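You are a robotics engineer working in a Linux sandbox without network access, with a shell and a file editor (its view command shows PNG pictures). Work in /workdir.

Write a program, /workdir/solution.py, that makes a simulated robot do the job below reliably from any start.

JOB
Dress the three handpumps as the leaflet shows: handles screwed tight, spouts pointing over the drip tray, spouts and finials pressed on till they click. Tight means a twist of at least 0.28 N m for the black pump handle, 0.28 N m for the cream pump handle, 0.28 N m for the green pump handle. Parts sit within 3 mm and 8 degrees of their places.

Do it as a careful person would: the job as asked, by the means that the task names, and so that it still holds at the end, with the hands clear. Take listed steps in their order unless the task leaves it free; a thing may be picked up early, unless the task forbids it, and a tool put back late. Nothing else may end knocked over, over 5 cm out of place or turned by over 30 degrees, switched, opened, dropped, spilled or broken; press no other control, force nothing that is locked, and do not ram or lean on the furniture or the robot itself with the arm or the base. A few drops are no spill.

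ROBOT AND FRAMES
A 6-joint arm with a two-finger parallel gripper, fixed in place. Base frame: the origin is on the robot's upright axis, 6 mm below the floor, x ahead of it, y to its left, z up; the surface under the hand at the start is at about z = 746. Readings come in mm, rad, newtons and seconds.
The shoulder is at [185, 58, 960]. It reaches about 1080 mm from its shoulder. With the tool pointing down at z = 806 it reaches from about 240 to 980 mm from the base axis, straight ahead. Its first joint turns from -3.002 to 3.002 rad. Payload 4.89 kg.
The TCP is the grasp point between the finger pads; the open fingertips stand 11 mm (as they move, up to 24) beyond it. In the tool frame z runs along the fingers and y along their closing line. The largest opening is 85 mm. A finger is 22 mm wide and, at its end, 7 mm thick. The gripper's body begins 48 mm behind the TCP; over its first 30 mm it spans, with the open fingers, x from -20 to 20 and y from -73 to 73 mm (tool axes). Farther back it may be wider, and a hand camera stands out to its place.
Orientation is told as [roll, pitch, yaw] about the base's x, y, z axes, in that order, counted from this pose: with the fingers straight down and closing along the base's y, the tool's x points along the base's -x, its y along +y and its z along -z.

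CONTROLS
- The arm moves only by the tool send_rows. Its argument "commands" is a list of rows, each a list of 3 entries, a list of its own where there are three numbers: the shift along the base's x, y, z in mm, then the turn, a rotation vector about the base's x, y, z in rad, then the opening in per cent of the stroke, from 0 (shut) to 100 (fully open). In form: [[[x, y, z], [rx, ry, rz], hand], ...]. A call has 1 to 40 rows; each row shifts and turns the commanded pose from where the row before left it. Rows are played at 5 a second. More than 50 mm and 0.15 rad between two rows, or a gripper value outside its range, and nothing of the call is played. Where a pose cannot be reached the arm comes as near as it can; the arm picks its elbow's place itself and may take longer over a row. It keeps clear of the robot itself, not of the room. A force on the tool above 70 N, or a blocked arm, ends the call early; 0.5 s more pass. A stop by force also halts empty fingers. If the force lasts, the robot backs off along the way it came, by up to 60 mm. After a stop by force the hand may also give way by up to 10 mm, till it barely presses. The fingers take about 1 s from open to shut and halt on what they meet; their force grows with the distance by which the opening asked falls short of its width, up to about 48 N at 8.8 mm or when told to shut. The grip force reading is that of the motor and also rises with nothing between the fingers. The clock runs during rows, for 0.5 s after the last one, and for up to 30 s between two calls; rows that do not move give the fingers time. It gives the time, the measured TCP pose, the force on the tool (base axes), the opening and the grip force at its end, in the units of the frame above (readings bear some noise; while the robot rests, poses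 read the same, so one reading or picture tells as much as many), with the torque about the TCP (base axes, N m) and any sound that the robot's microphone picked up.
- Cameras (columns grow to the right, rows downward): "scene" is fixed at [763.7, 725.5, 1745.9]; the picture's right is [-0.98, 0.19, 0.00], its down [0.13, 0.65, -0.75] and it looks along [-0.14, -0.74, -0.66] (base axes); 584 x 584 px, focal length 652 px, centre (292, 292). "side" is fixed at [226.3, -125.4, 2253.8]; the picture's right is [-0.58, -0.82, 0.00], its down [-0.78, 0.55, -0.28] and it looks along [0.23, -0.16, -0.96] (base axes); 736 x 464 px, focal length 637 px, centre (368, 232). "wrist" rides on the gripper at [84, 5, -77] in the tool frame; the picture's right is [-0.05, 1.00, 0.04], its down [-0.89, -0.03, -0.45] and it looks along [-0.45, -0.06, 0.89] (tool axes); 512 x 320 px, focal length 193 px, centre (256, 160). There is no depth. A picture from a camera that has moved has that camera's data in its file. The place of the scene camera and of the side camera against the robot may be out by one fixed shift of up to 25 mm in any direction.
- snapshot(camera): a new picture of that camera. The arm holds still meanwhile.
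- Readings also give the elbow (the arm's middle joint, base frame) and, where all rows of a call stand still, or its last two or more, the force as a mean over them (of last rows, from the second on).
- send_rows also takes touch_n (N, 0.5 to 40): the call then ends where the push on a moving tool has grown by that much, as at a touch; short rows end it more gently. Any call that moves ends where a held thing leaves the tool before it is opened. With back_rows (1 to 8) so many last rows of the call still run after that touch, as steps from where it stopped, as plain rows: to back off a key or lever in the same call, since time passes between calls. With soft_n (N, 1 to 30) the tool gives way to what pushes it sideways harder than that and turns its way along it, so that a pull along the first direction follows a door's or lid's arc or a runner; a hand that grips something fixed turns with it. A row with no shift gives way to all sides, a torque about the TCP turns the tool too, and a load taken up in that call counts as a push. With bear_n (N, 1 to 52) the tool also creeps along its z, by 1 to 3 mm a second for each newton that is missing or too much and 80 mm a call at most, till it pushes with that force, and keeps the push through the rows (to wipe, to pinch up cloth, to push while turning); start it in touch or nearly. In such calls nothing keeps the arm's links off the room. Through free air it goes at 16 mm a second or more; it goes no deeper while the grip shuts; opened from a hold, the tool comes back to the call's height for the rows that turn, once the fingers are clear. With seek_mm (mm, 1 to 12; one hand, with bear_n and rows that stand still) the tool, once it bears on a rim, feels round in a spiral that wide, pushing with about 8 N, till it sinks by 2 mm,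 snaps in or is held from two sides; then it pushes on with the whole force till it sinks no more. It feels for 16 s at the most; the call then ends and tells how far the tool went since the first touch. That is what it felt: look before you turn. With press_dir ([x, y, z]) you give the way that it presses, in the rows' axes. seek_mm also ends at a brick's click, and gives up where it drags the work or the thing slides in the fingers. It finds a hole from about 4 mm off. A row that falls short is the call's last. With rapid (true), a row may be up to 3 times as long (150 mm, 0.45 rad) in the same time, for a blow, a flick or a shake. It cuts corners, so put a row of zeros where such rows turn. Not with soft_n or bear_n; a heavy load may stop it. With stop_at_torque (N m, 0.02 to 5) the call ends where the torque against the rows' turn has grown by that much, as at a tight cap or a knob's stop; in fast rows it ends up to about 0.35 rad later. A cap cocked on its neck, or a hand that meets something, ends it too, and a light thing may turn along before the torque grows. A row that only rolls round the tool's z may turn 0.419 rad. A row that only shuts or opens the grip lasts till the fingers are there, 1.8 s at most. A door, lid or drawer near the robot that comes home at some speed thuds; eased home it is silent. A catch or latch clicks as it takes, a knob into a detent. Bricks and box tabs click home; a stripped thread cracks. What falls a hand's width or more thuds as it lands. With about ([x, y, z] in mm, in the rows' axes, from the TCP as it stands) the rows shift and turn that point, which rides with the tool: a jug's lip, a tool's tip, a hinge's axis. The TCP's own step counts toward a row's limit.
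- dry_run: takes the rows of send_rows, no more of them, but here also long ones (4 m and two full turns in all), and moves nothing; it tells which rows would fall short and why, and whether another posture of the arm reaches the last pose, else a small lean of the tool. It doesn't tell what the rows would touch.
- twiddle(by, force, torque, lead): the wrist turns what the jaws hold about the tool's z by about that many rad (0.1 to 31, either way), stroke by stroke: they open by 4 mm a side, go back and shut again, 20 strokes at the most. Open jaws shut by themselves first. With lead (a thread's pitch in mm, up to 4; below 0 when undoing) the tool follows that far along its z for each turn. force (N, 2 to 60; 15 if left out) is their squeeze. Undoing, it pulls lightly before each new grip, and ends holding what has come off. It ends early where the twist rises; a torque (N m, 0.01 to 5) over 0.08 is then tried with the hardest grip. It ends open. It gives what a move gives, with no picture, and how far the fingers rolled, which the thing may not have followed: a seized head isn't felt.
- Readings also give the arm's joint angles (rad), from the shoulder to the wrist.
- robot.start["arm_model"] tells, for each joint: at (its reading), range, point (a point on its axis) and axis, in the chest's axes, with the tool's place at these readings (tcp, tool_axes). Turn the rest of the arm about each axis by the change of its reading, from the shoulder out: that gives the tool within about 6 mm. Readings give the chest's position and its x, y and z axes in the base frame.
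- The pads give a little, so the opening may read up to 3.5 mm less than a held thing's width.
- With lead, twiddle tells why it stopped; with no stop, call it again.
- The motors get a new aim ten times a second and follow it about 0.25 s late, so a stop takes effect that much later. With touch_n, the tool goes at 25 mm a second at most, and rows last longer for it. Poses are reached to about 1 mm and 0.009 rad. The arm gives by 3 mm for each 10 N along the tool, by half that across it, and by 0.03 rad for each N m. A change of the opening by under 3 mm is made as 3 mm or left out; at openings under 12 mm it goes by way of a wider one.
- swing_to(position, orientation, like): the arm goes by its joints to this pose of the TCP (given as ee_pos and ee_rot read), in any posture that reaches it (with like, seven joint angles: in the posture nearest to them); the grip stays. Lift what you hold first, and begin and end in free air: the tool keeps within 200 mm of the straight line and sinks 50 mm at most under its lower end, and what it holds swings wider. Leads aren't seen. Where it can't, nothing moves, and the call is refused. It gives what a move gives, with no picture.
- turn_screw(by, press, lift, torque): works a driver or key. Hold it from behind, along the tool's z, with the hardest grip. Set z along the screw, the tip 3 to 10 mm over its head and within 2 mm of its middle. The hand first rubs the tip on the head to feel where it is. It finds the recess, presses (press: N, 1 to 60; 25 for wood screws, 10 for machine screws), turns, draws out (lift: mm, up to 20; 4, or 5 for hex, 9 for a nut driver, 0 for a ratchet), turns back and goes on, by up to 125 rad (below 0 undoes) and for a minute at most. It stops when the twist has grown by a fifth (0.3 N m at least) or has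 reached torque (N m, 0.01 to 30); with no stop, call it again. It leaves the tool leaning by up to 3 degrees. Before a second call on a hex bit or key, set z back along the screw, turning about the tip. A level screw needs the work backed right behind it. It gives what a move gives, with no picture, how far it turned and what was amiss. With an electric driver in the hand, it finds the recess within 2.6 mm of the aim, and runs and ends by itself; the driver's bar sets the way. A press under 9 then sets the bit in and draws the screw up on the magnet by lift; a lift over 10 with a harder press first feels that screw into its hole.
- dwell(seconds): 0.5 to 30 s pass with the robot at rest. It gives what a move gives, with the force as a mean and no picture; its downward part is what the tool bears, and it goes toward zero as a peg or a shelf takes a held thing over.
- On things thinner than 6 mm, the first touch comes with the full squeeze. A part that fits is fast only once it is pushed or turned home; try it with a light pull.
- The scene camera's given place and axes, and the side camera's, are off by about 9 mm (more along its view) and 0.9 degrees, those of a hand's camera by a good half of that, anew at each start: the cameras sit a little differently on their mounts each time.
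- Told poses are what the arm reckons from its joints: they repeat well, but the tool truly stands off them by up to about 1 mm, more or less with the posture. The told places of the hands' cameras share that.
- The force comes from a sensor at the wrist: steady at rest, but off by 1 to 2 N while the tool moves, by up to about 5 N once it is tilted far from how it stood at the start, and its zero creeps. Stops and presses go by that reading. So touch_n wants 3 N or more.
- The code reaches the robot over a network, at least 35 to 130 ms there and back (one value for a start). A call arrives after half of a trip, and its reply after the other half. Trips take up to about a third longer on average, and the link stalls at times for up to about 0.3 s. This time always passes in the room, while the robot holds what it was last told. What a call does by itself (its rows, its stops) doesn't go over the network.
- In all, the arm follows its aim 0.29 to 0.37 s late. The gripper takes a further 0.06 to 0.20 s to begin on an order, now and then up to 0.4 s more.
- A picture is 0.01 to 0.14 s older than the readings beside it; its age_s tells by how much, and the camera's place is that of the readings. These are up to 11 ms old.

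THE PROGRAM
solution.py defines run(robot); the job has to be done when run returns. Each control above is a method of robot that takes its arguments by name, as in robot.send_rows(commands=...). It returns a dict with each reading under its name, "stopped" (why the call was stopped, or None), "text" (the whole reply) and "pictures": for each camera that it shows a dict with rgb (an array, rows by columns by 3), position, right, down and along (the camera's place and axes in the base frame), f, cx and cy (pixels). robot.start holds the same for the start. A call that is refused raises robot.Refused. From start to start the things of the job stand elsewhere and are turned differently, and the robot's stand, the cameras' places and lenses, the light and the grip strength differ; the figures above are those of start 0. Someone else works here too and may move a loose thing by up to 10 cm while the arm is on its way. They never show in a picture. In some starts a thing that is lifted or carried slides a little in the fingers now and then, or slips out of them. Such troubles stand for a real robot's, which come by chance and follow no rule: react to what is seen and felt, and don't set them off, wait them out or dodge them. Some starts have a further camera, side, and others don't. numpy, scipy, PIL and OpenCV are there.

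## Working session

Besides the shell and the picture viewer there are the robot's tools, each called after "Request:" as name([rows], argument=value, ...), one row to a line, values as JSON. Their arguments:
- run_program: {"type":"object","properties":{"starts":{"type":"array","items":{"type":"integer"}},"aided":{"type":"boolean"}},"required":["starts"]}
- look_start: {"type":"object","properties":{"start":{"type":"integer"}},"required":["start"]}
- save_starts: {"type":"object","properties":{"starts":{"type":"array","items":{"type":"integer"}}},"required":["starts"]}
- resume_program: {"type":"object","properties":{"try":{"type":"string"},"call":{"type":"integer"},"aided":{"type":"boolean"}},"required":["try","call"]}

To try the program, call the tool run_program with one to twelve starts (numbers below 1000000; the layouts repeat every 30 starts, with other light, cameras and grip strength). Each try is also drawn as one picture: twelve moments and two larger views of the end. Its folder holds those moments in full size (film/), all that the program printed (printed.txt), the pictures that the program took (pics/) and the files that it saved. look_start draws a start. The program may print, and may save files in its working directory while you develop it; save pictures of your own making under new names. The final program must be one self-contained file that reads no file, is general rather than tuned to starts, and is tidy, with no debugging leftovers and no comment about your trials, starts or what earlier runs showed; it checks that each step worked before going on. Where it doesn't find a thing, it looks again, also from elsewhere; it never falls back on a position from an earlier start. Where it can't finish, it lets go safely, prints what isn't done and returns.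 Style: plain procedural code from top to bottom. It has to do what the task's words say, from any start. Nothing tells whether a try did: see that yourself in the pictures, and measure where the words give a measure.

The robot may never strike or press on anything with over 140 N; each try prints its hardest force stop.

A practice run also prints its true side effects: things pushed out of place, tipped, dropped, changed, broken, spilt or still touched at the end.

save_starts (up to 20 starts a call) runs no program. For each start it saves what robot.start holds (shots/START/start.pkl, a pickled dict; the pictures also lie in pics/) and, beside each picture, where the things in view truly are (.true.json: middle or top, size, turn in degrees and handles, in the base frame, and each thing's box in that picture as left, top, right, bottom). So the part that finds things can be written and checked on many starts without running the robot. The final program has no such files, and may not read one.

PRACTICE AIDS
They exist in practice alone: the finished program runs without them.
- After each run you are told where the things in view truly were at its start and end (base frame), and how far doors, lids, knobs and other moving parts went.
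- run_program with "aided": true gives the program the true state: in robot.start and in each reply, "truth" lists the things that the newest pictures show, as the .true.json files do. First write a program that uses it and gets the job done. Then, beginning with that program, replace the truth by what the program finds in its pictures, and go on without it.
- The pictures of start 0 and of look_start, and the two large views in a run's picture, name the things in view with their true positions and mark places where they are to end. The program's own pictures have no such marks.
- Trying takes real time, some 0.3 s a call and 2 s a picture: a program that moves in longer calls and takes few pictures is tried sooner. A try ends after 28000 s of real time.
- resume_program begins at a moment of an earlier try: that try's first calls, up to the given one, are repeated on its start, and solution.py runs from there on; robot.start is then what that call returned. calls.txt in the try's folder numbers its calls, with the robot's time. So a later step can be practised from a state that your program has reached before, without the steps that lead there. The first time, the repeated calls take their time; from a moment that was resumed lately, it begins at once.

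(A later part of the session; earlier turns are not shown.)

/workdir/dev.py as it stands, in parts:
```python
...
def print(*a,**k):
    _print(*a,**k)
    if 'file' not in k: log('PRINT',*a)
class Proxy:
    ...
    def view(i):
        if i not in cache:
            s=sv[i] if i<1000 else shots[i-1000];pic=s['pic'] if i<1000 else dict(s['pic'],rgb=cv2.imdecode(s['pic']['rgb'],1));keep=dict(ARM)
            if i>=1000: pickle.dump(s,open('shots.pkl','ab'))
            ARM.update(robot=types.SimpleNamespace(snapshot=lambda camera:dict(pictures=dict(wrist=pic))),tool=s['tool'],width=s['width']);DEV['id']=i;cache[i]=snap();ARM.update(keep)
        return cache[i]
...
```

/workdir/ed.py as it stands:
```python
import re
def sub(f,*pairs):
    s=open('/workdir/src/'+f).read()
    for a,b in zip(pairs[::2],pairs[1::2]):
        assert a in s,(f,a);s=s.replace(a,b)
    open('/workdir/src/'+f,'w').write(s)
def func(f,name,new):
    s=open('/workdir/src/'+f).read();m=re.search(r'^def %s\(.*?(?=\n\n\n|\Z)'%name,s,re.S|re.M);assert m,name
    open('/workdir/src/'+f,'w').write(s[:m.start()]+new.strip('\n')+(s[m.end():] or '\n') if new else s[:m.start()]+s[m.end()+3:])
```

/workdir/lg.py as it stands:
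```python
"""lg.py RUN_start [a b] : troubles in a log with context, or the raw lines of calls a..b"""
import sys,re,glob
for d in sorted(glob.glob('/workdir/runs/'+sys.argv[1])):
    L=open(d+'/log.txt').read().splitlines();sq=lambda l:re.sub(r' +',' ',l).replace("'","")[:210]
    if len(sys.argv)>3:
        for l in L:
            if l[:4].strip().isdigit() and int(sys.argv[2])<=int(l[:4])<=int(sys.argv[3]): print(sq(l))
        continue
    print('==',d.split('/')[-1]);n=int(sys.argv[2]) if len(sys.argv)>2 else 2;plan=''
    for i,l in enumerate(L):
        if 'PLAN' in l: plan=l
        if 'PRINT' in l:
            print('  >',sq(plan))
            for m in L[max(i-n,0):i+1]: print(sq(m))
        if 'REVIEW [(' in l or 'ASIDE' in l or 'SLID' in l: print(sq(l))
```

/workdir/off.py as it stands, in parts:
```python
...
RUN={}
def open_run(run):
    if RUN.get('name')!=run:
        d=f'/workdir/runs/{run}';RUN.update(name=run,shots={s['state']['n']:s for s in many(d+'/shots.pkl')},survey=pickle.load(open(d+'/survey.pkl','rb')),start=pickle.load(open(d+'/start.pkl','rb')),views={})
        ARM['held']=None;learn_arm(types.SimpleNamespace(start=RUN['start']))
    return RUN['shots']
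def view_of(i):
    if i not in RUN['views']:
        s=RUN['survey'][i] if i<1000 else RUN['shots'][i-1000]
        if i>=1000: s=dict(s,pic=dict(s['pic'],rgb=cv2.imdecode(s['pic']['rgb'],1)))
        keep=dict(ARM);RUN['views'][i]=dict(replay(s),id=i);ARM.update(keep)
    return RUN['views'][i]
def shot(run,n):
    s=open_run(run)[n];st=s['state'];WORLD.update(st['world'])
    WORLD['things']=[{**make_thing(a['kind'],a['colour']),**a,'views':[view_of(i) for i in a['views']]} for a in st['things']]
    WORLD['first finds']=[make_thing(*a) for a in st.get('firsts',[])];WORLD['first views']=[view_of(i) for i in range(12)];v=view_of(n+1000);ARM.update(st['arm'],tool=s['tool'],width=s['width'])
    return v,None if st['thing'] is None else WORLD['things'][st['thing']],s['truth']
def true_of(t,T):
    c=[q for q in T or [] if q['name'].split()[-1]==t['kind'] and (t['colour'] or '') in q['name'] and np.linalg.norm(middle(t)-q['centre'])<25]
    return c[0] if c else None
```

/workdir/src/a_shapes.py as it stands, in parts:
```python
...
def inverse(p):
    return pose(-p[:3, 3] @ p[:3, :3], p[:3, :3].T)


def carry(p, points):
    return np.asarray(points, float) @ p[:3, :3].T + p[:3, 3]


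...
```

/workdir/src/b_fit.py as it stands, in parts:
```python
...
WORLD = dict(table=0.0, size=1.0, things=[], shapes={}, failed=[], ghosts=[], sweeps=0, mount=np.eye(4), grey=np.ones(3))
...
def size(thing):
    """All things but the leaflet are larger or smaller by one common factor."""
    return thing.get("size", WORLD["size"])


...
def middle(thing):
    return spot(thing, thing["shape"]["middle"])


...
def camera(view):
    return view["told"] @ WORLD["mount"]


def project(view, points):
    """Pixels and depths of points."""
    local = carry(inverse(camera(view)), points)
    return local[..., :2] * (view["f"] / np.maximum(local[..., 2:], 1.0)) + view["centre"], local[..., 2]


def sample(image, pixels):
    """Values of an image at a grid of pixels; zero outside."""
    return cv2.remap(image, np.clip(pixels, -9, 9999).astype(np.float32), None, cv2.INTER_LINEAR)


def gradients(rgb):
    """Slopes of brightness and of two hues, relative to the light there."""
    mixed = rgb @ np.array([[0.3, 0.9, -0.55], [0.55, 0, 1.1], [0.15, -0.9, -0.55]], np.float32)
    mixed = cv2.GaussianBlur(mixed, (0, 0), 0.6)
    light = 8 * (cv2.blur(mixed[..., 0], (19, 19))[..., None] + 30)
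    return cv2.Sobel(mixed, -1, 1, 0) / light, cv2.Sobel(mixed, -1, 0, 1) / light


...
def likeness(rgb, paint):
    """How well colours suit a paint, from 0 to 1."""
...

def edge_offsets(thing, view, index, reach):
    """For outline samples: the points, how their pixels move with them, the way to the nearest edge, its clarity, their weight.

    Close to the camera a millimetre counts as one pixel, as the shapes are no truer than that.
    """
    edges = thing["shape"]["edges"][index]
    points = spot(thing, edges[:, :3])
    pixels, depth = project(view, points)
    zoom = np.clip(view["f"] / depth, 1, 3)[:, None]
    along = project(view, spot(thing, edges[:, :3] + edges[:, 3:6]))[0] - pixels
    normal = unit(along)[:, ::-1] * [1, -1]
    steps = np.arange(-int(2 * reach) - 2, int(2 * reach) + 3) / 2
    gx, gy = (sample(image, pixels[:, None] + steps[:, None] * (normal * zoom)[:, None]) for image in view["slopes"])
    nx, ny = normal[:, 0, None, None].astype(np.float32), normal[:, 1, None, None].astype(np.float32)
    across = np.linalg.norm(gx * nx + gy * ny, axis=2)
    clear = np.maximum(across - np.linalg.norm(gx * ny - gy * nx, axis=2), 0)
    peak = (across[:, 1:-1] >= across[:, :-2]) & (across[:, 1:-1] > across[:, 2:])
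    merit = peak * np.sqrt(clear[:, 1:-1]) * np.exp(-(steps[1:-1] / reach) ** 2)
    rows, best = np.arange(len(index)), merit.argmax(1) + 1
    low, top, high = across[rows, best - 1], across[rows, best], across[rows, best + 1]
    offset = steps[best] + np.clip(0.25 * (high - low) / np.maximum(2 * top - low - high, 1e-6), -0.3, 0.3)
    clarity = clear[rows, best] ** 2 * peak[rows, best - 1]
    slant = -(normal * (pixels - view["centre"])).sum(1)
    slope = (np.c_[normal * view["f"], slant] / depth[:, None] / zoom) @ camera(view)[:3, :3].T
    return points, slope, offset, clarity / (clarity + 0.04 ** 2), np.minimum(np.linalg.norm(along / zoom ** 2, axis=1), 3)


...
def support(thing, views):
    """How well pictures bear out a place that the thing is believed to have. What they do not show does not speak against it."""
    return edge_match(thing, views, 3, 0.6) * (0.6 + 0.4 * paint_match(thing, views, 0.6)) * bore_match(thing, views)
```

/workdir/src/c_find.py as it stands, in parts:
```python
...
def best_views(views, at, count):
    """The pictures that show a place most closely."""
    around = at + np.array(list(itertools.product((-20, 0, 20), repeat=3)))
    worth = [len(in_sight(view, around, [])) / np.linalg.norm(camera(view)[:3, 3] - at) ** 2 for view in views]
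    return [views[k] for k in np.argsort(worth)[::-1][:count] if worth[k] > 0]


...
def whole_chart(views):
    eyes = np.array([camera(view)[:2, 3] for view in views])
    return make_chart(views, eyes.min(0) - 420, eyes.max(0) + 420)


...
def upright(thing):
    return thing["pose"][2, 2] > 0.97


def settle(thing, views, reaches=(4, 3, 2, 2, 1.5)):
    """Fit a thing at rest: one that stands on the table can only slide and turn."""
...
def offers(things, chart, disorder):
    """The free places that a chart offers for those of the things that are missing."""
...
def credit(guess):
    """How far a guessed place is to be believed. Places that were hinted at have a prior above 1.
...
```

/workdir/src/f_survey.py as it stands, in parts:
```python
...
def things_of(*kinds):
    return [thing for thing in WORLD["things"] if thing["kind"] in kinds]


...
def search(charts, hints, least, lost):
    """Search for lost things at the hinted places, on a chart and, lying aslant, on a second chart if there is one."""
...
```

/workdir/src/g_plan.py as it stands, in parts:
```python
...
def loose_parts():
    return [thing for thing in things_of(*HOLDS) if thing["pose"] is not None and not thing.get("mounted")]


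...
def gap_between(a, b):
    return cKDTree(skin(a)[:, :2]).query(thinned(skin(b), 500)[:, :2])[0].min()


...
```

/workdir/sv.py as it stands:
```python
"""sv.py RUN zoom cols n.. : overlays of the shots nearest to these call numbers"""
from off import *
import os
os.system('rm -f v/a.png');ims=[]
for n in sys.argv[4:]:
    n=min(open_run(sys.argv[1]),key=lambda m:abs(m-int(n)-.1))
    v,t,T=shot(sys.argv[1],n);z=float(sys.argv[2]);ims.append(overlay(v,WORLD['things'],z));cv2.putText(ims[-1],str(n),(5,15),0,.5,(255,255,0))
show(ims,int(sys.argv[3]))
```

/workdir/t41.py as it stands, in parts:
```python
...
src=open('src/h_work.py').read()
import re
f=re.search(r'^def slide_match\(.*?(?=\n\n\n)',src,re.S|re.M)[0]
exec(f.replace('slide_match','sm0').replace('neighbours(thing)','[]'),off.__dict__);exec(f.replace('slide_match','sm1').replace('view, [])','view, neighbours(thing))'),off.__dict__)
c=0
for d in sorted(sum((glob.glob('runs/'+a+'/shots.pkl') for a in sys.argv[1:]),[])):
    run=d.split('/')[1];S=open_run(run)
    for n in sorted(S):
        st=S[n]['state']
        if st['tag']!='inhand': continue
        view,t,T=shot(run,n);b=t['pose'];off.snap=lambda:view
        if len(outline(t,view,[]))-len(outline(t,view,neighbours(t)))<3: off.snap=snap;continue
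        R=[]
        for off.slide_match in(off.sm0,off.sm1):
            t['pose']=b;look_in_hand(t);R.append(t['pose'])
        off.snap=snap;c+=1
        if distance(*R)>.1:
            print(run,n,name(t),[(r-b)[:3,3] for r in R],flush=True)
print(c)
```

View /workdir/v/a.png

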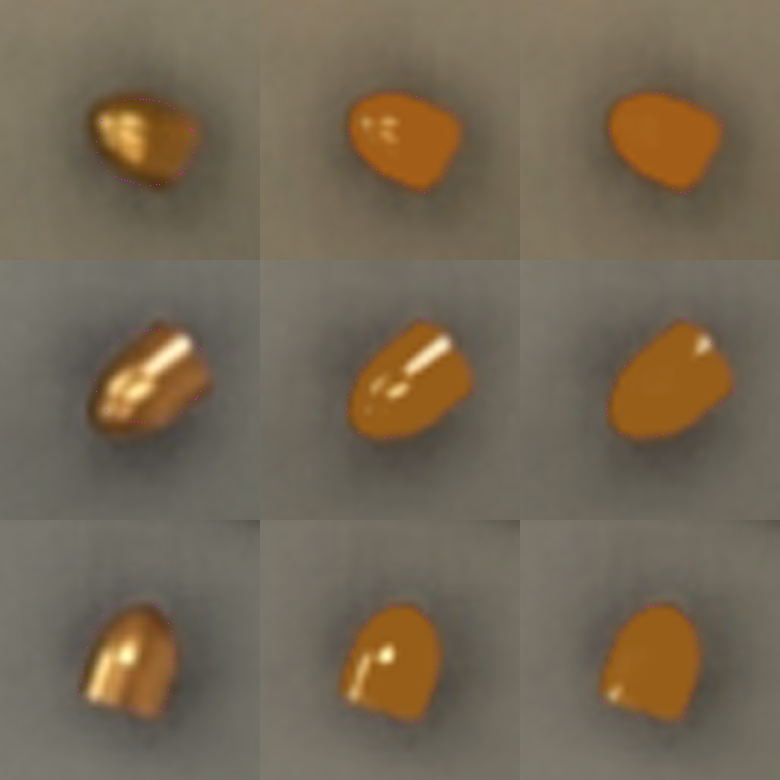

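```bash
cd /workdir && export OMP_NUM_THREADS=1 OPENBLAS_NUM_THREADS=1 && cat > t46.py <<'E'
from off import *
import off
def flat(v,k):
    if not k: return v
    L=k*likeness(v['rgb'],'brass')[...,None];B=np.float32([135,95,30])*WORLD['grey']
    return dict(v,slopes=gradients(np.float32(v['rgb']+L*(B-v['rgb']))))
for d in sorted(sum((glob.glob('runs/'+a+'/shots.pkl') for a in sys.argv[1:]),[])):
    run=d.split('/')[1];S=open_run(run);shot(run,min(S))
    V0=[view_of(i) for i in range(len(RUN['survey']))]
    small=things_of('ferrule','finial')
    if any(t['pose'] is None for t in small): continue
    known=[(t['kind'],middle(t)) for t in small]
    TT=[q for s in RUN['survey'] for q in s['truth'] or []]
    for t in small: t['pose']=None
    WORLD['first finds']=[]
    ch=whole_chart(V0[:12]);G0=offers(small,ch,0)+[g for g in offers(small,ch,1) if not upright(g)];line=run
    for k in(0,.7,1):
        V=[flat(v,k) for v in V0];G=[dict(g) for g in G0]
        for g in G: settle(g,best_views(V,middle(g),6));g['score']=credit(g)
        res=[]
        for kind,m in known:
            near=[g for g in G if np.linalg.norm(middle(g)-m)<22]
            b=max([g for g in near if g['kind']==kind and upright(g)],key=lambda g:g['score']);q=true_of(b,TT)
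            res.append((b['score'],b['score']-max([g['score'] for g in near if g['kind']!=kind or not upright(g)]+[0]),np.linalg.norm((q['centre']-middle(b))[:2]) if q else 0))
        ghost=max([g['score'] for g in G if min(np.linalg.norm(middle(g)-m) for _,m in known)>30]+[0]);res=np.array(res)
        fin=np.array([k=='finial' for k,_ in known])
        line+=' | fer %.2f %+.2f fin %.2f %+.2f e %.1f g %.2f'%(*res[~fin,:2].min(0),*res[fin,:2].min(0),res[:,2].max(),ghost)
    print(line,flush=True)
E
(timeout 560 python3 t46.py '043*' '041*' > v/o1.txt &  timeout 560 python3 t46.py '042*' '040*' > v/o2.txt; wait); cat v/o1.txt v/o2.txt
```

```text
041_start79 | fer 0.61 +0.28 fin 0.62 +0.36 e 1.1 g 0.24 | fer 0.55 +0.18 fin 0.67 +0.37 e 2.0 g 0.25 | fer 0.51 +0.16 fin 0.68 +0.37 e 2.2 g 0.26
041_start81 | fer 0.63 +0.34 fin 0.57 +0.31 e 1.1 g 0.29 | fer 0.60 +0.23 fin 0.73 +0.39 e 1.0 g 0.29 | fer 0.57 +0.19 fin 0.73 +0.39 e 0.9 g 0.29
041_start85 | fer 0.55 +0.25 fin 0.44 +0.18 e 0.7 g 0.34 | fer 0.46 +0.13 fin 0.53 +0.20 e 1.1 g 0.36 | fer 0.44 +0.10 fin 0.53 +0.20 e 1.4 g 0.36
041_start86 | fer 0.55 +0.15 fin 0.39 +0.23 e 1.3 g 0.37 | fer 0.52 +0.13 fin 0.63 +0.36 e 1.6 g 0.40 | fer 0.50 +0.06 fin 0.65 +0.36 e 2.1 g 0.38
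040_start68 | fer 0.55 +0.25 fin 0.52 +0.27 e 2.2 g 0.23 | fer 0.48 +0.10 fin 0.56 +0.24 e 2.5 g 0.21 | fer 0.44 +0.05 fin 0.55 +0.22 e 2.7 g 0.22
040_start76 | fer 0.59 +0.30 fin 0.67 +0.23 e 0.8 g 0.36 | fer 0.58 +0.25 fin 0.69 +0.24 e 0.7 g 0.34 | fer 0.56 +0.24 fin 0.69 +0.24 e 0.7 g 0.34
040_start77 | fer 0.48 +0.21 fin 0.37 +0.26 e 1.3 g 0.29 | fer 0.38 -0.09 fin 0.40 +0.23 e 1.0 g 0.28 | fer 0.35 -0.12 fin 0.40 +0.21 e 1.2 g 0.27
040_start79 | fer 0.60 +0.25 fin 0.62 +0.35 e 1.4 g 0.27 | fer 0.55 +0.20 fin 0.67 +0.36 e 2.0 g 0.27 | fer 0.53 +0.17 fin 0.67 +0.36 e 2.2 g 0.27
040_start81 | fer 0.34 +0.17 fin 0.51 +0.28 e 1.7 g 0.31 | fer 0.33 +0.11 fin 0.54 +0.27 e 1.9 g 0.32 | fer 0.33 +0.10 fin 0.54 +0.26 e 1.9 g 0.32
040_start84 | fer 0.61 +0.30 fin 0.67 +0.41 e 0.7 g 0.26 | fer 0.55 +0.21 fin 0.70 +0.41 e 0.6 g 0.27 | fer 0.53 +0.18 fin 0.70 +0.40 e 0.7 g 0.27
042_start87 | fer 0.50 +0.12 fin 0.47 +0.27 e 1.2 g 0.27 | fer 0.46 +0.06 fin 0.64 +0.31 e 1.7 g 0.26 | fer 0.45 -0.00 fin 0.66 +0.31 e 2.4 g 0.27
042_start89 | fer 0.58 +0.18 fin 0.42 +0.19 e 0.8 g 0.33 | fer 0.54 +0.15 fin 0.54 +0.29 e 1.9 g 0.36 | fer 0.51 +0.15 fin 0.55 +0.28 e 2.1 g 0.37
042_start91 | fer 0.50 +0.23 fin 0.38 +0.17 e 0.8 g 0.40 | fer 0.45 +0.12 fin 0.53 +0.23 e 1.1 g 0.41 | fer 0.44 +0.10 fin 0.56 +0.24 e 1.1 g 0.38
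042_start92 | fer 0.54 +0.26 fin 0.49 +0.24 e 2.4 g 0.25 | fer 0.49 +0.18 fin 0.55 +0.29 e 2.5 g 0.27 | fer 0.46 +0.15 fin 0.55 +0.27 e 2.5 g 0.27
042_start93 | fer 0.50 +0.20 fin 0.34 +0.11 e 1.4 g 0.24 | fer 0.46 +0.09 fin 0.39 +0.20 e 2.0 g 0.29 | fer 0.45 +0.07 fin 0.43 +0.22 e 2.1 g 0.29
042_start94 | fer 0.60 +0.27 fin 0.55 +0.24 e 1.3 g 0.31 | fer 0.55 +0.21 fin 0.57 +0.25 e 1.7 g 0.31 | fer 0.53 +0.19 fin 0.57 +0.24 e 1.9 g 0.31
042_start95 | fer 0.64 +0.34 fin 0.59 +0.26 e 1.6 g 0.35 | fer 0.62 +0.25 fin 0.67 +0.32 e 2.0 g 0.33 | fer 0.59 +0.20 fin 0.68 +0.32 e 2.2 g 0.34
042_start96 | fer 0.61 +0.31 fin 0.44 +0.25 e 1.2 g 0.33 | fer 0.57 +0.19 fin 0.61 +0.35 e 1.8 g 0.35 | fer 0.52 +0.14 fin 0.62 +0.36 e 1.9 g 0.37Traceback (most recent call last):
  File "/workdir/t46.py", line 23, in <module>
    b=max([g for g in near if g['kind']==kind and upright(g)],key=lambda g:g['score']);q=true_of(b,TT)
ValueError: max() iterable argument is empty
```

```bash
cd /workdir && export OMP_NUM_THREADS=1 OPENBLAS_NUM_THREADS=1 && python3 - <<'E'
s=open('t46.py').read()
a=s.index('def flat');b=s.index('for d in')
s=s[:a]+'''import re
f=re.search(r'^def edge_offsets\\(.*?(?=\\n\\n\\n)',open('src/b_fit.py').read(),re.S|re.M)[0]
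f=f.replace("""    nx, ny =""","""    if 'plain' in view and thing['kind'] in('finial','ferrule'):
        sight = carry(inverse(thing["pose"]), camera(view)[:3,3]) / size(thing) - edges[:, :3]
        rim=((sight * edges[:, 6:9]).sum(1) > 0)!=((sight * edges[:, 9:12]).sum(1) > 0)
        rim&=np.hypot(*edges[:,:2].T)>(9 if thing['kind']=='ferrule' else 0)
        hx,hy=(sample(image, pixels[:, None] + steps[:, None] * (normal * zoom)[:, None]) for image in view["plain"])
        gx[rim]=hx[rim];gy[rim]=hy[rim]
    nx, ny =""")
exec(f,off.__dict__)
def flat(v,k):
    if not k: return v
    L=likeness(v['rgb'],'brass')[...,None];B=np.float32([135,95,30])*WORLD['grey']
    if k==1: return dict(v,plain=gradients(np.float32(v['rgb']+.7*L*(B-v['rgb']))))
    if k==2: return dict(v,slopes=gradients(np.float32(v['rgb']+.4*L*(np.float32([220,120,-40])-v['rgb']))))
'''+s[b:]
s=s.replace('(0,.7,1)','(0,1,2)').replace("            b=max(","            if not [g for g in near if g['kind']==kind and upright(g)]: res.append((9,9,0));line+=' MISS';continue\n            b=max(")
open('t46.py','w').write(s)
E
(timeout 570 python3 t46.py '040_start77' '040_start68' '041_start8[56]' '043*' > v/o1.txt &  timeout 570 python3 t46.py '042*' '040_start81' > v/o2.txt; wait); cat v/o1.txt v/o2.txt
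```

```text
040_start68 | fer 0.55 +0.25 fin 0.52 +0.27 e 2.2 g 0.23 | fer 0.53 +0.19 fin 0.56 +0.24 e 2.4 g 0.24 | fer 0.47 +0.08 fin 0.48 +0.18 e 2.4 g 0.23
040_start77 | fer 0.48 +0.21 fin 0.37 +0.26 e 1.3 g 0.29 | fer 0.46 -0.02 fin 0.40 +0.25 e 1.0 g 0.30 | fer 0.37 -0.13 fin 0.31 +0.12 e 2.0 g 0.30
041_start85 | fer 0.55 +0.25 fin 0.44 +0.18 e 0.7 g 0.34 | fer 0.54 +0.20 fin 0.53 +0.27 e 0.7 g 0.36 | fer 0.44 +0.10 fin 0.45 +0.17 e 1.5 g 0.40
041_start86 | fer 0.55 +0.15 fin 0.39 +0.23 e 1.3 g 0.37 | fer 0.60 +0.19 fin 0.63 +0.36 e 1.1 g 0.38 | fer 0.53 -0.07 fin 0.55 +0.30 e 1.8 g 0.41
043_start100 | fer 0.38 +0.01 fin 0.39 +0.22 e 0.9 g 0.24 | fer 0.39 -0.06 fin 0.45 +0.19 e 1.7 g 0.29 | fer 0.34 -0.15 fin 0.34 +0.14 e 3.2 g 0.32
043_start101 | fer 0.52 +0.19 fin 0.58 +0.27 e 1.6 g 0.29 | fer 0.55 +0.16 fin 0.61 +0.23 e 1.3 g 0.28 | fer 0.47 +0.06 fin 0.55 +0.18 e 1.6 g 0.29
043_start102 | fer 0.56 +0.27 fin 0.53 +0.25 e 1.2 g 0.35 | fer 0.57 +0.24 fin 0.54 +0.27 e 1.1 g 0.34 | fer 0.50 +0.14 fin 0.48 +0.20 e 1.2 g 0.39
043_start103 | fer 0.49 +0.07 fin 0.44 +0.23 e 1.6 g 0.23 | fer 0.51 +0.11 fin 0.42 +0.21 e 2.4 g 0.25 | fer 0.42 +0.00 fin 0.37 +0.18 e 2.9 g 0.25
043_start104 | fer 0.46 +0.09 fin 0.43 +0.27 e 1.5 g 0.32 | fer 0.50 +0.15 fin 0.53 +0.28 e 1.5 g 0.41 | fer 0.45 +0.10 fin 0.46 +0.23 e 2.0 g 0.44
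043_start97 | fer 0.51 +0.13 fin 0.60 +0.35 e 1.2 g 0.31 | fer 0.48 +0.04 fin 0.50 +0.27 e 1.9 g 0.35 | fer 0.45 -0.02 fin 0.41 +0.21 e 2.8 g 0.40
043_start98 | fer 0.64 +0.37 fin 0.51 +0.38 e 1.5 g 0.43 | fer 0.64 +0.32 fin 0.60 +0.43 e 1.4 g 0.36 | fer 0.62 +0.26 fin 0.61 +0.39 e 1.5 g 0.41
043_start99 | fer 0.61 +0.25 fin 0.49 +0.18 e 0.6 g 0.31 | fer 0.65 +0.29 fin 0.68 +0.21 e 0.6 g 0.31 | fer 0.62 +0.21 fin 0.69 +0.19 e 0.6 g 0.35
040_start81 | fer 0.34 +0.17 fin 0.51 +0.28 e 1.7 g 0.31 | fer 0.35 +0.13 fin 0.54 +0.28 e 1.9 g 0.32 | fer 0.33 +0.12 fin 0.54 +0.27 e 1.8 g 0.33
042_start87 | fer 0.50 +0.12 fin 0.47 +0.27 e 1.2 g 0.27 | fer 0.52 +0.11 fin 0.64 +0.31 e 1.3 g 0.32 | fer 0.43 -0.08 fin 0.57 +0.26 e 1.6 g 0.27
042_start89 | fer 0.58 +0.18 fin 0.42 +0.19 e 0.8 g 0.33 | fer 0.61 +0.22 fin 0.54 +0.29 e 1.3 g 0.33 | fer 0.57 +0.15 fin 0.57 +0.31 e 1.9 g 0.38
042_start91 | fer 0.50 +0.23 fin 0.38 +0.17 e 0.8 g 0.40 | fer 0.52 +0.17 fin 0.53 +0.23 e 1.1 g 0.40 | fer 0.46 +0.11 fin 0.49 +0.19 e 1.0 g 0.44
042_start92 | fer 0.54 +0.26 fin 0.49 +0.24 e 2.4 g 0.25 | fer 0.55 +0.25 fin 0.55 +0.29 e 2.5 g 0.27 | fer 0.47 +0.15 fin 0.44 +0.20 e 2.1 g 0.27
042_start93 | fer 0.50 +0.20 fin 0.34 +0.11 e 1.4 g 0.24 | fer 0.52 +0.16 fin 0.39 +0.21 e 1.8 g 0.28 | fer 0.46 +0.10 fin 0.37 +0.20 e 2.1 g 0.26
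042_start94 | fer 0.60 +0.27 fin 0.55 +0.24 e 1.3 g 0.31 | fer 0.62 +0.26 fin 0.57 +0.25 e 1.7 g 0.32 | fer 0.54 +0.20 fin 0.51 +0.20 e 1.9 g 0.36
042_start95 | fer 0.64 +0.34 fin 0.59 +0.26 e 1.6 g 0.35 | fer 0.69 +0.31 fin 0.67 +0.32 e 1.8 g 0.37 | fer 0.64 +0.25 fin 0.63 +0.30 e 1.8 g 0.35
042_start96 | fer 0.61 +0.31 fin 0.44 +0.25 e 1.2 g 0.33 | fer 0.61 +0.26 fin 0.61 +0.32 e 1.8 g 0.34 | fer 0.56 +0.18 fin 0.58 +0.31 e 1.9 g 0.37
```

```bash
cd /workdir && export OMP_NUM_THREADS=1 OPENBLAS_NUM_THREADS=1 && python3 - <<'E'
s=open('t46.py').read()
s=s.replace("in('finial','ferrule'):","=='finial':").replace('(0,1,2)','(0,1)').replace("+[g for g in offers(small,ch,1) if not upright(g)]","").replace("gx[rim]=hx[rim];gy[rim]=hy[rim]","gx,gy=hx,hy")
open('t47.py','w').write(s)
E
(timeout 570 python3 t47.py '040*' '041_start8[5689]' '043*' > v/o1.txt &  timeout 570 python3 t47.py '042*' '038*' '039*' > v/o2.txt; wait); cat v/o1.txt v/o2.txt
```

```text
040_start68 | fer 0.55 +0.32 fin 0.52 +0.41 e 2.2 g 0.11 | fer 0.55 +0.32 fin 0.56 +0.44 e 2.4 g 0.13
040_start76 | fer 0.59 +0.40 fin 0.67 +0.53 e 0.8 g 0.18 | fer 0.59 +0.38 fin 0.69 +0.55 e 0.8 g 0.17
040_start77 | fer 0.48 +0.24 fin 0.37 +0.28 e 1.3 g 0.16 | fer 0.48 +0.01 fin 0.40 +0.31 e 1.0 g 0.18
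040_start79 | fer 0.60 +0.31 fin 0.62 +0.49 e 1.4 g 0.00 | fer 0.60 +0.31 fin 0.67 +0.52 e 1.4 g 0.00
040_start81 | fer 0.34 +0.21 fin 0.51 +0.39 e 1.7 g 0.19 | fer 0.34 +0.21 fin 0.54 +0.42 e 1.9 g 0.17
040_start84 | fer 0.61 +0.35 fin 0.67 +0.51 e 0.7 g 0.19 | fer 0.61 +0.34 fin 0.70 +0.55 e 0.7 g 0.16
041_start85 | fer 0.55 +0.29 fin 0.44 +0.31 e 0.7 g 0.07 | fer 0.55 +0.30 fin 0.53 +0.40 e 0.7 g 0.07
041_start86 | fer 0.55 +0.15 fin 0.39 +0.26 e 1.3 g 0.09 | fer 0.55 +0.18 fin 0.63 +0.49 e 0.9 g 0.10
041_start88 | fer 0.65 +0.41 fin 0.67 +0.54 e 0.7 g 0.08 | fer 0.65 +0.43 fin 0.69 +0.54 e 0.9 g 0.08
041_start89 | fer 0.58 +0.18 fin 0.44 +0.35 e 0.8 g 0.21 | fer 0.58 +0.19 fin 0.55 +0.46 e 1.1 g 0.20
043_start100 | fer 0.38 +0.01 fin 0.39 +0.31 e 0.9 g 0.12 | fer 0.38 -0.06 fin 0.45 +0.34 e 1.7 g 0.11
043_start101 | fer 0.52 +0.28 fin 0.58 +0.43 e 1.6 g 0.15 | fer 0.52 +0.28 fin 0.61 +0.47 e 1.6 g 0.17
043_start102 | fer 0.56 +0.33 fin 0.53 +0.42 e 1.2 g 0.30 | fer 0.56 +0.32 fin 0.54 +0.41 e 1.2 g 0.24
043_start103 | fer 0.49 +0.07 fin 0.44 +0.34 e 1.6 g 0.05 | fer 0.49 +0.26 fin 0.42 +0.32 e 2.4 g 0.05
043_start104 | fer 0.46 +0.09 fin 0.43 +0.33 e 1.5 g 0.32 | fer 0.46 +0.11 fin 0.53 +0.41 e 1.5 g 0.41
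043_start97 | fer 0.51 +0.28 fin 0.60 +0.47 e 1.2 g 0.28 | fer 0.51 +0.16 fin 0.50 +0.37 e 1.2 g 0.20
043_start98 | fer 0.64 +0.41 fin 0.51 +0.38 e 1.5 g 0.21 | fer 0.64 +0.40 fin 0.60 +0.47 e 1.4 g 0.28
043_start99 | fer 0.61 +0.34 fin 0.49 +0.38 e 0.6 g 0.12 | fer 0.61 +0.33 fin 0.68 +0.57 e 0.6 g 0.11
038_start58 | fer 0.51 +0.30 fin 0.43 +0.34 e 1.5 g 0.22 | fer 0.51 +0.30 fin 0.52 +0.39 e 1.5 g 0.20
038_start65 | fer 0.62 +0.36 fin 0.58 +0.45 e 1.3 g 0.21 | fer 0.62 +0.38 fin 0.66 +0.53 e 1.4 g 0.21
038_start67 | fer 0.58 +0.39 fin 0.70 +0.53 e 1.4 g 0.17 | fer 0.58 +0.37 fin 0.70 +0.55 e 1.4 g 0.23
038_start68 | fer 0.54 +0.32 fin 0.51 +0.39 e 2.1 g 0.11 | fer 0.54 +0.31 fin 0.59 +0.47 e 2.3 g 0.13
038_start69 | fer 0.64 +0.39 fin 0.63 +0.49 e 0.7 g 0.26 | fer 0.64 +0.38 fin 0.68 +0.54 e 0.6 g 0.29
038_start73 | fer 0.66 +0.39 fin 0.65 +0.48 e 1.4 g 0.05 | fer 0.66 +0.38 fin 0.71 +0.54 e 1.3 g 0.05
038_start74 | fer 0.55 +0.14 fin 0.58 +0.45 e 1.5 g 0.19 | fer 0.55 +0.16 fin 0.69 +0.54 e 1.4 g 0.19
038_start75 | fer 0.57 +0.34 fin 0.48 +0.38 e 0.7 g 0.09 | fer 0.57 +0.34 fin 0.63 +0.50 e 0.7 g 0.06
039_start68 MISS | fer 0.54 +0.32 fin 0.51 +0.39 e 2.1 g 0.56 MISS | fer 0.54 +0.31 fin 0.59 +0.47 e 2.1 g 0.65
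042_start87 | fer 0.50 +0.17 fin 0.47 +0.37 e 1.2 g 0.19 | fer 0.50 +0.13 fin 0.64 +0.54 e 1.3 g 0.16
042_start89 | fer 0.58 +0.18 fin 0.42 +0.30 e 0.8 g 0.21 | fer 0.58 +0.19 fin 0.54 +0.42 e 1.1 g 0.19
042_start91 | fer 0.50 +0.28 fin 0.38 +0.28 e 0.8 g 0.27 | fer 0.50 +0.25 fin 0.53 +0.43 e 0.8 g 0.21
042_start92 | fer 0.54 +0.30 fin 0.49 +0.38 e 2.4 g 0.14 | fer 0.54 +0.31 fin 0.55 +0.43 e 2.5 g 0.13
042_start93 | fer 0.50 +0.30 fin 0.34 +0.25 e 1.4 g 0.00 | fer 0.50 +0.28 fin 0.39 +0.26 e 1.8 g 0.00
042_start94 | fer 0.60 +0.32 fin 0.55 +0.42 e 1.3 g 0.20 | fer 0.60 +0.32 fin 0.57 +0.42 e 1.7 g 0.18
042_start95 | fer 0.64 +0.38 fin 0.59 +0.45 e 1.6 g 0.16 | fer 0.64 +0.37 fin 0.67 +0.54 e 1.8 g 0.13
042_start96 | fer 0.61 +0.38 fin 0.44 +0.34 e 1.2 g 0.27 | fer 0.61 +0.38 fin 0.61 +0.50 e 1.8 g 0.24
```

```bash
cd /workdir && export OMP_NUM_THREADS=1 OPENBLAS_NUM_THREADS=1 && cat > e9.py <<'E'
from ed import *
sub('b_fit.py','''def edge_offsets(thing, view, index, reach):''','''def slopes_for(thing, view):
    """From afar a finial's gleam outshines its outline, so there the picture's brass is first painted over with one plain tone."""
    if thing["kind"] != "finial" or project(view, middle(thing))[1] < 230:
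        return view["slopes"]
    if "plain slopes" not in view:
        cover = 0.8 * likeness(view["rgb"], "brass")[..., None]
        view["plain slopes"] = gradients(np.float32(view["rgb"] + cover * (WORLD["grey"] * (135, 95, 30) - view["rgb"])))
    return view["plain slopes"]


def edge_offsets(thing, view, index, reach):''','''for image in view["slopes"])''','''for image in slopes_for(thing, view))''')
E
PYTHONPATH=. python3 e9.py; cat > t48.py <<'E'
from off import *
import off,collections
new=off.slopes_for;M=collections.defaultdict(list)
def both(f):
    off.slopes_for=lambda t,v:v['slopes'];a=f();off.slopes_for=new;return a,f()
for d in sorted(sum((glob.glob('runs/'+a+'/shots.pkl') for a in sys.argv[1:]),[])):
    run=d.split('/')[1];S=open_run(run)
    for n in sorted(S):
        st=S[n]['state']
        if st['tag'] in('check','stayed') and st['things'][st['thing']]['kind']=='finial':
            v,t,T=shot(run,n);M[st['tag']].append(both(lambda:support(t,[v]))+(project(v,middle(t))[1],))
        elif st['tag']=='check' and n%3==0:
            v,t,T=shot(run,n)
            for o in loose_parts():
                if o['kind']=='finial' and gap_between(t,o)<180: M['other'].append(both(lambda:support(o,[v]))+(0,))
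    v,t,T=shot(run,max(S));V=[view_of(n+1000) for n in sorted(S)[-3:]]
    for t in things_of('finial'):
        if t.get('mounted'): M['inspect'].append(both(lambda:support(t,V))+(0,))
for k,m in M.items():
    m=np.array(m);print(k,len(m),np.percentile(m[:,2],[0,25,75,100]));print('  ',np.sort(m[:,0])[:10],np.median(m[:,0]));print('  ',np.sort(m[:,1])[:10],np.median(m[:,1]))
E
timeout 570 python3 t48.py '042*' '043*'
```

```text
check 111 [ 99.22 117.8  192.96 300.7 ]
   [0.38 0.45 0.46 0.5  0.54 0.56 0.56 0.56 0.57 0.58] 0.6847772343925574
   [0.38 0.45 0.46 0.54 0.56 0.57 0.58 0.58 0.58 0.59] 0.6935489196579343
stayed 54 [118.54 146.77 160.39 167.19]
   [0.61 0.63 0.63 0.64 0.66 0.66 0.66 0.67 0.67 0.67] 0.7198102699366422
   [0.61 0.63 0.63 0.64 0.66 0.66 0.66 0.67 0.67 0.67] 0.7198102699366422
other 157 [0. 0. 0. 0.]
   [0.23 0.39 0.43 0.43 0.45 0.5  0.5  0.5  0.5  0.5 ] 0.5961800925962103
   [0.23 0.39 0.43 0.43 0.45 0.5  0.5  0.5  0.5  0.5 ] 0.5943349173915082
inspect 47 [0. 0. 0. 0.]
   [0.6  0.6  0.61 0.62 0.63 0.64 0.64 0.65 0.66 0.66] 0.6912445517691307
   [0.53 0.58 0.59 0.59 0.61 0.61 0.62 0.62 0.62 0.63] 0.67324196999538
```

```bash
cd /workdir && grep -E "PLAN|REVIEW|PRINT|SLID|INSERTED (blue|green)|(check|inhand) (blue|green)" runs/043_start104/log.txt | sed -n 1,200p | cut -c1-200 | grep -vE "PLAN (spout|collar|ferrule|finial|tray|grid)"
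```

```text
  58  169.3 REVIEW []
 266  639.2 PRINT Trouble: the black handle is not where it was.
 272  653.3 REVIEW []
 314  767.1 PLAN red clip seat c0 0/0 hold (0, -35.5, 52) open 22/20 r 591 cpu 0
 338  807.4 PLAN blue clip seat c9 12/12 hold (0, -35.5, 50) open 85/85 r 911 cpu 1
 341  815.4 check blue clip moved(tool) [ 0.1  0.4 -0. ] [ 0.1 -0.   0.5] edge 0.72 paint 0.97 
 343  819.5 check blue clip moved(tool) [-0.2  0.1  0. ] [-0. -0. -0.] edge 0.79 paint 0.97 
 348  825.9 inhand blue clip moved(tool) [0. 0. 0.] [0. 0. 0.] edge 0.80 paint 0.97 
 351  833.0 inhand blue clip moved(tool) [-0. -0.  0.] [-0.  0.  0.] edge 0.77 paint 0.97 
 353  834.9 inhand blue clip moved(tool) [-0.  0.  0.] [ 0. -0.  0.] edge 0.76 paint 0.97 
 359  850.4 inhand blue clip moved(tool) [-0. -0. -0.] [ 0. -0.  0.] edge 0.77 paint 0.97 
 364  864.8 inhand blue clip moved(tool) [0. 0. 0.] [-0. -0.  0.] edge 0.76 paint 0.97 
 368  879.0 INSERTED blue clip [ 1.1 -0.  79.5] [-0.  -0.4 -0. ]
 368  879.0 PRINT Trouble: the blue clip did not go into its seat.
 371  884.1 inhand blue clip moved(tool) [ 0. -0. -0.] [0. 0. 0.] edge 0.80 paint 0.97 
 383  908.5 REVIEW [('blue clip', [625.0, -128.0, 778.0], 0.55)]
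 383  908.5 PLAN blue clip seat c0 0/0 hold (0, -35.5, 52) open 22/20 r 602 cpu 0
 385  914.8 check blue clip moved(tool) [ 0.  -0.2  0. ] [ 0.  -0.  -0.1] edge 0.81 paint 0.84 TRUE-est(tool) [ 0.5 -0.4  0.4] tilt 0/0 yaw -0
 387  918.3 check blue clip moved(tool) [ 0.  -0.1 -0. ] [-0.  -0.  -0.1] edge 0.76 paint 0.74 TRUE-est(tool) [ 0.4 -0.2  0.4] tilt 0/0 yaw -1
 392  924.5 inhand blue clip moved(tool) [0. 0. 0.] [0. 0. 0.] edge 0.77 paint 0.82 TRUE-est(tool) [ 0.9 -1.   0.3] tilt 0/0 yaw -1
 395  933.9 inhand blue clip moved(tool) [-0.  0.  0.] [-0. -0. -0.] edge 0.67 paint 0.83 TRUE-est(tool) [ 0.1  0.  -0.4] tilt 0/0 yaw 0
 397  935.8 inhand blue clip moved(tool) [0. 0. 0.] [ 0.  0. -0.] edge 0.68 paint 0.82 TRUE-est(tool) [-0.2  0.5 -0.1] tilt 0/0 yaw -0
 399  943.8 INSERTED blue clip [ 0.6 -0.1  0.4] [ 0.2 -0.2 -0.2]
 402  947.1 PLAN yellow clip seat c0 0/0 hold (0, -35.5, 52) open 22/20 r 727 cpu 0
 490 1110.0 PLAN black handle seat c9 45-/44 hold (0, 0, 110) open 58/56 r 678 cpu 7
 547 1258.8 PLAN cream handle ASIDE c2 0/0 hold (0, 0, 126) open 59/57 r 875 cpu 46
 574 1340.1 REVIEW []
 574 1340.1 PLAN cream handle seat c9 45-/43 hold (0, 0, 110) open 58/56 r 582 cpu 8
 635 1497.7 PLAN green handle ASIDE c12 39/39 hold (0, 0, 65) open 49/47 r 748 cpu 26
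 638 1530.2 check green handle moved(tool) [-0.1 -0.2 -0.3] [-0.1  0.1 -0.1] edge 0.61 paint 0.90 
 642 1542.0 check green handle moved(tool) [ 0.  -0.3 -0.3] [-0.1  0.4 -0.2] edge 0.54 paint 0.44 
 642 1542.0 PRINT Trouble: the green handle is not where it was.
 651 1560.0 REVIEW []
 651 1560.0 PLAN green handle ASIDE c13 24/26 hold (0, 0, 35) open 45/43 r 720 cpu 25
 653 1591.8 check green handle moved(tool) [0.3 0.  0.6] [ 0.1 -0.9  0.2] edge 0.59 paint 0.88 
 656 1604.4 check green handle moved(tool) [ 0.4 -0.  -0.6] [ 0.1 -0.1  0.2] edge 0.57 paint 0.58 
 656 1604.4 PRINT Trouble: the green handle is not where it was.
 665 1622.7 REVIEW []
 665 1622.7 PLAN green handle ASIDE c17 33/30 hold (0, 0, 65) open 49/47 r 748 cpu 34
 667 1658.3 check green handle moved(tool) [ 1.4 -0.3  3.8] [-0.1  2.6 -0.2] edge 0.60 paint 0.92 
 671 1669.9 check green handle moved(tool) [ 0.2 -0.3 -1.2] [0.  1.  0.1] edge 0.55 paint 0.55 
 677 1676.8 inhand green handle moved(tool) [0. 0. 0.] [0. 0. 0.] edge 0.61 paint 0.59 
 680 1684.6 inhand green handle moved(tool) [ 0. -0. -0.] [-0.  0. -0.] edge 0.51 paint 0.52 
 692 1708.3 REVIEW []
 692 1708.3 PLAN green handle seat c8 45-/40 hold (0, 0, 110) open 58/56 r 591 cpu 8
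 694 1725.8 check green handle moved(tool) [ 0.4 -0.1 -0.6] [-0.1 -0.4  0.1] edge 0.63 paint 0.88 
 697 1733.7 check green handle moved(tool) [-1.9  0.   0.9] [-0.   1.9  0. ] edge 0.76 paint 0.87 
 702 1739.8 inhand green handle moved(tool) [0. 0. 0.] [0. 0. 0.] edge 0.76 paint 0.82 
 705 1749.9 inhand green handle moved(tool) [-0.  0. -0.] [-0. -0.  0.] edge 0.76 paint 0.85 
 708 1754.0 inhand green handle moved(tool) [-0. -0. -0.] [-0.  0.  0.] edge 0.76 paint 0.85 
 710 1758.1 INSERTED green handle [ 0.3 -1.6  5.9] [ 0.  -0.2  0. ]
 833 2007.4 PRINT The three pumps are dressed.
```

```bash
cd /workdir && python3 lg.py 043_start104 344 369 | cut -c1-200; grep -h "PLAN.*clip seat.*-35.5, 50)" runs/0[34]*/log.txt | wc -l; grep -H -A45 "PLAN.*clip seat.*-35.5, 50)" runs/0[34]*/log.txt | grep -E "PLAN.*clip seat.*-35.5, 50|INSERTED.*clip" | cut -c1-150
```

```text
 344 820.6 . (2, array([ 0.4, -0.3, 0.9])) {touch_n: 6} p [484.4, -806.0, 796.4] F [-0.5, -1.3, 0.3] T [0.2, -0.02, 0.05] w 85.1 
 345 821.6 . twiddle {seconds: 0.5} p [484.3, -806.0, 796.4] F [-0.5, -1.0, 0.1] T [0.16, -0.03, 0.05] w 85.1 
 346 823.7 . (2, array([0., 0., 0.])) p [484.0, -805.8, 796.7] F [-0.7, -1.6, 0.1] T [0.19, -0.1, 0.05] w 71.1 
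 347 825.9 . (8, array([ 0., 0., 30.])) p [484.3, -806.0, 826.5] F [-1.0, -1.1, -1.7] T [0.14, -0.12, 0.05] w 71.1 
 348 825.9 inhand blue clip moved(tool) [0. 0. 0.] [0. 0. 0.] edge 0.80 paint 0.97 
 349 827.4 . (3, array([ 0. , 0. , 60.5])) p [484.4, -806.4, 887.0] F [-0.8, -1.1, -1.5] T [0.12, -0.09, 0.04] w 71.1 
 350 833.0 . (25, array([ 50.4, 467.6, 78.2])) p [534.4, -338.7, 965.2] F [-0.6, -1.7, -1.1] T [0.23, -0.07, 0.07] w 71.1 
 351 833.0 inhand blue clip moved(tool) [-0. -0. 0.] [-0. 0. 0.] edge 0.77 paint 0.97 
 352 834.9 . (5, array([ 0.3, 0.3, -17.9])) {touch_n: 5} p [534.7, -338.1, 946.8] F [-0.7, -1.5, -1.1] T [0.2, -0.08, 0.05] w 71.1 
 353 834.9 inhand blue clip moved(tool) [-0. 0. 0.] [ 0. -0. 0.] edge 0.76 paint 0.97 
 354 836.2 . (2, array([-0. , -0.3, 0.5])) {touch_n: 5} p [534.7, -338.0, 947.7] F [-0.6, -1.6, -1.1] T [0.23, -0.07, 0.03] w 71.1 
 355 843.4 . (33, array([ 0. , 0. , -79.5])) {touch_n: 4} p [535.2, -338.6, 867.6] F [-0.5, -1.1, -1.0] T [0.14, -0.06, 0.02] w 71.1 
 356 847.9 . (19, array([ 0. , 0. , 89.7])) p [534.9, -338.9, 958.0] F [-0.8, -1.7, -1.4] T [0.24, -0.11, 0.04] w 71.1 
 357 849.3 . (4, array([ -0. , -0.4, -10.5])) {touch_n: 5} p [535.2, -339.3, 947.4] F [-1.2, -1.1, -1.1] T [0.16, -0.15, 0.04] w 71.1 
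 358 850.4 . (2, array([-0.5, 0.9, -0.1])) {touch_n: 6} p [534.8, -338.1, 947.0] F [-0.7, -1.7, -1.2] T [0.22, -0.08, 0.04] w 71.1 
 359 850.4 inhand blue clip moved(tool) [-0. -0. -0.] [ 0. -0. 0.] edge 0.77 paint 0.97 
 360 851.6 . (2, array([-0.1, -0.3, 0.3])) {touch_n: 5} p [534.6, -338.1, 947.8] F [-0.8, -1.8, -1.1] T [0.24, -0.1, 0.03] w 71.1 
 361 858.9 . (33, array([ 0. , 0. , -79.9])) {touch_n: 4} p [534.1, -338.4, 867.6] F [-0.7, -1.6, -0.8] T [0.23, -0.07, 0.04] w 71.1 
 362 863.4 . (19, array([ 0. , 0. , 89.5])) p [534.4, -338.5, 958.1] F [-0.5, -1.7, -2.0] T [0.24, -0.06, 0.03] w 71.1 
 363 864.8 . (4, array([ 0.1, -0.3, -10.2])) {touch_n: 5} p [534.8, -338.7, 947.5] F [-0.4, -1.3, -1.1] T [0.18, -0.05, 0.03] w 71.1 
 364 864.8 inhand blue clip moved(tool) [0. 0. 0.] [-0. -0. 0.] edge 0.76 paint 0.97 
 365 866.1 . (2, array([-0.1, 0.3, -0.2])) {touch_n: 5} p [533.8, -338.1, 947.2] F [-0.4, -1.6, -0.9] T [0.24, -0.02, 0.04] w 71.1 
 366 867.1 . (2, array([ 0.9, -0.3, 0.1])) {touch_n: 6} p [534.8, -338.7, 947.5] F [-0.6, -2.0, -1.2] T [0.28, -0.08, 0.05] w 71.1 
 367 874.4 . (33, array([ 0. , 0. , -79.5])) {touch_n: 4} p [534.8, -338.8, 866.9] F [-0.6, -1.3, -0.9] T [0.19, -0.06, 0.04] w 71.1 
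 368 879.0 . (20, array([ 0. , 0. , 90.2])) p [535.3, -338.4, 956.5] F [-0.4, -1.5, -1.5] T [0.2, -0.05, 0.01] w 71.1 
 368 879.0 INSERTED blue clip [ 1.1 -0. 79.5] [-0. -0.4 -0. ]
 368 879.0 PRINT Trouble: the blue clip did not go into its seat.
 369 880.2 . (1, array([0. , 0. , 6.9])) p [535.3, -338.3, 963.1] F [-0.2, -1.7, -1.8] T [0.22, -0.02, 0.02] w 71.1 
1
runs/043_start104/log.txt: 338  807.4 PLAN blue clip seat c9 12/12 hold (0, -35.5, 50) open 85/85 r 911 cpu 1
runs/043_start104/log.txt- 368  879.0 INSERTED blue clip [ 1.1 -0.  79.5] [-0.  -0.4 -0. ]
```

```bash
cd /workdir && export OMP_NUM_THREADS=1 OPENBLAS_NUM_THREADS=1 && python3 sv.py 043_start104 1.5 2 343 348 353 359
```

```text
(no output)
```

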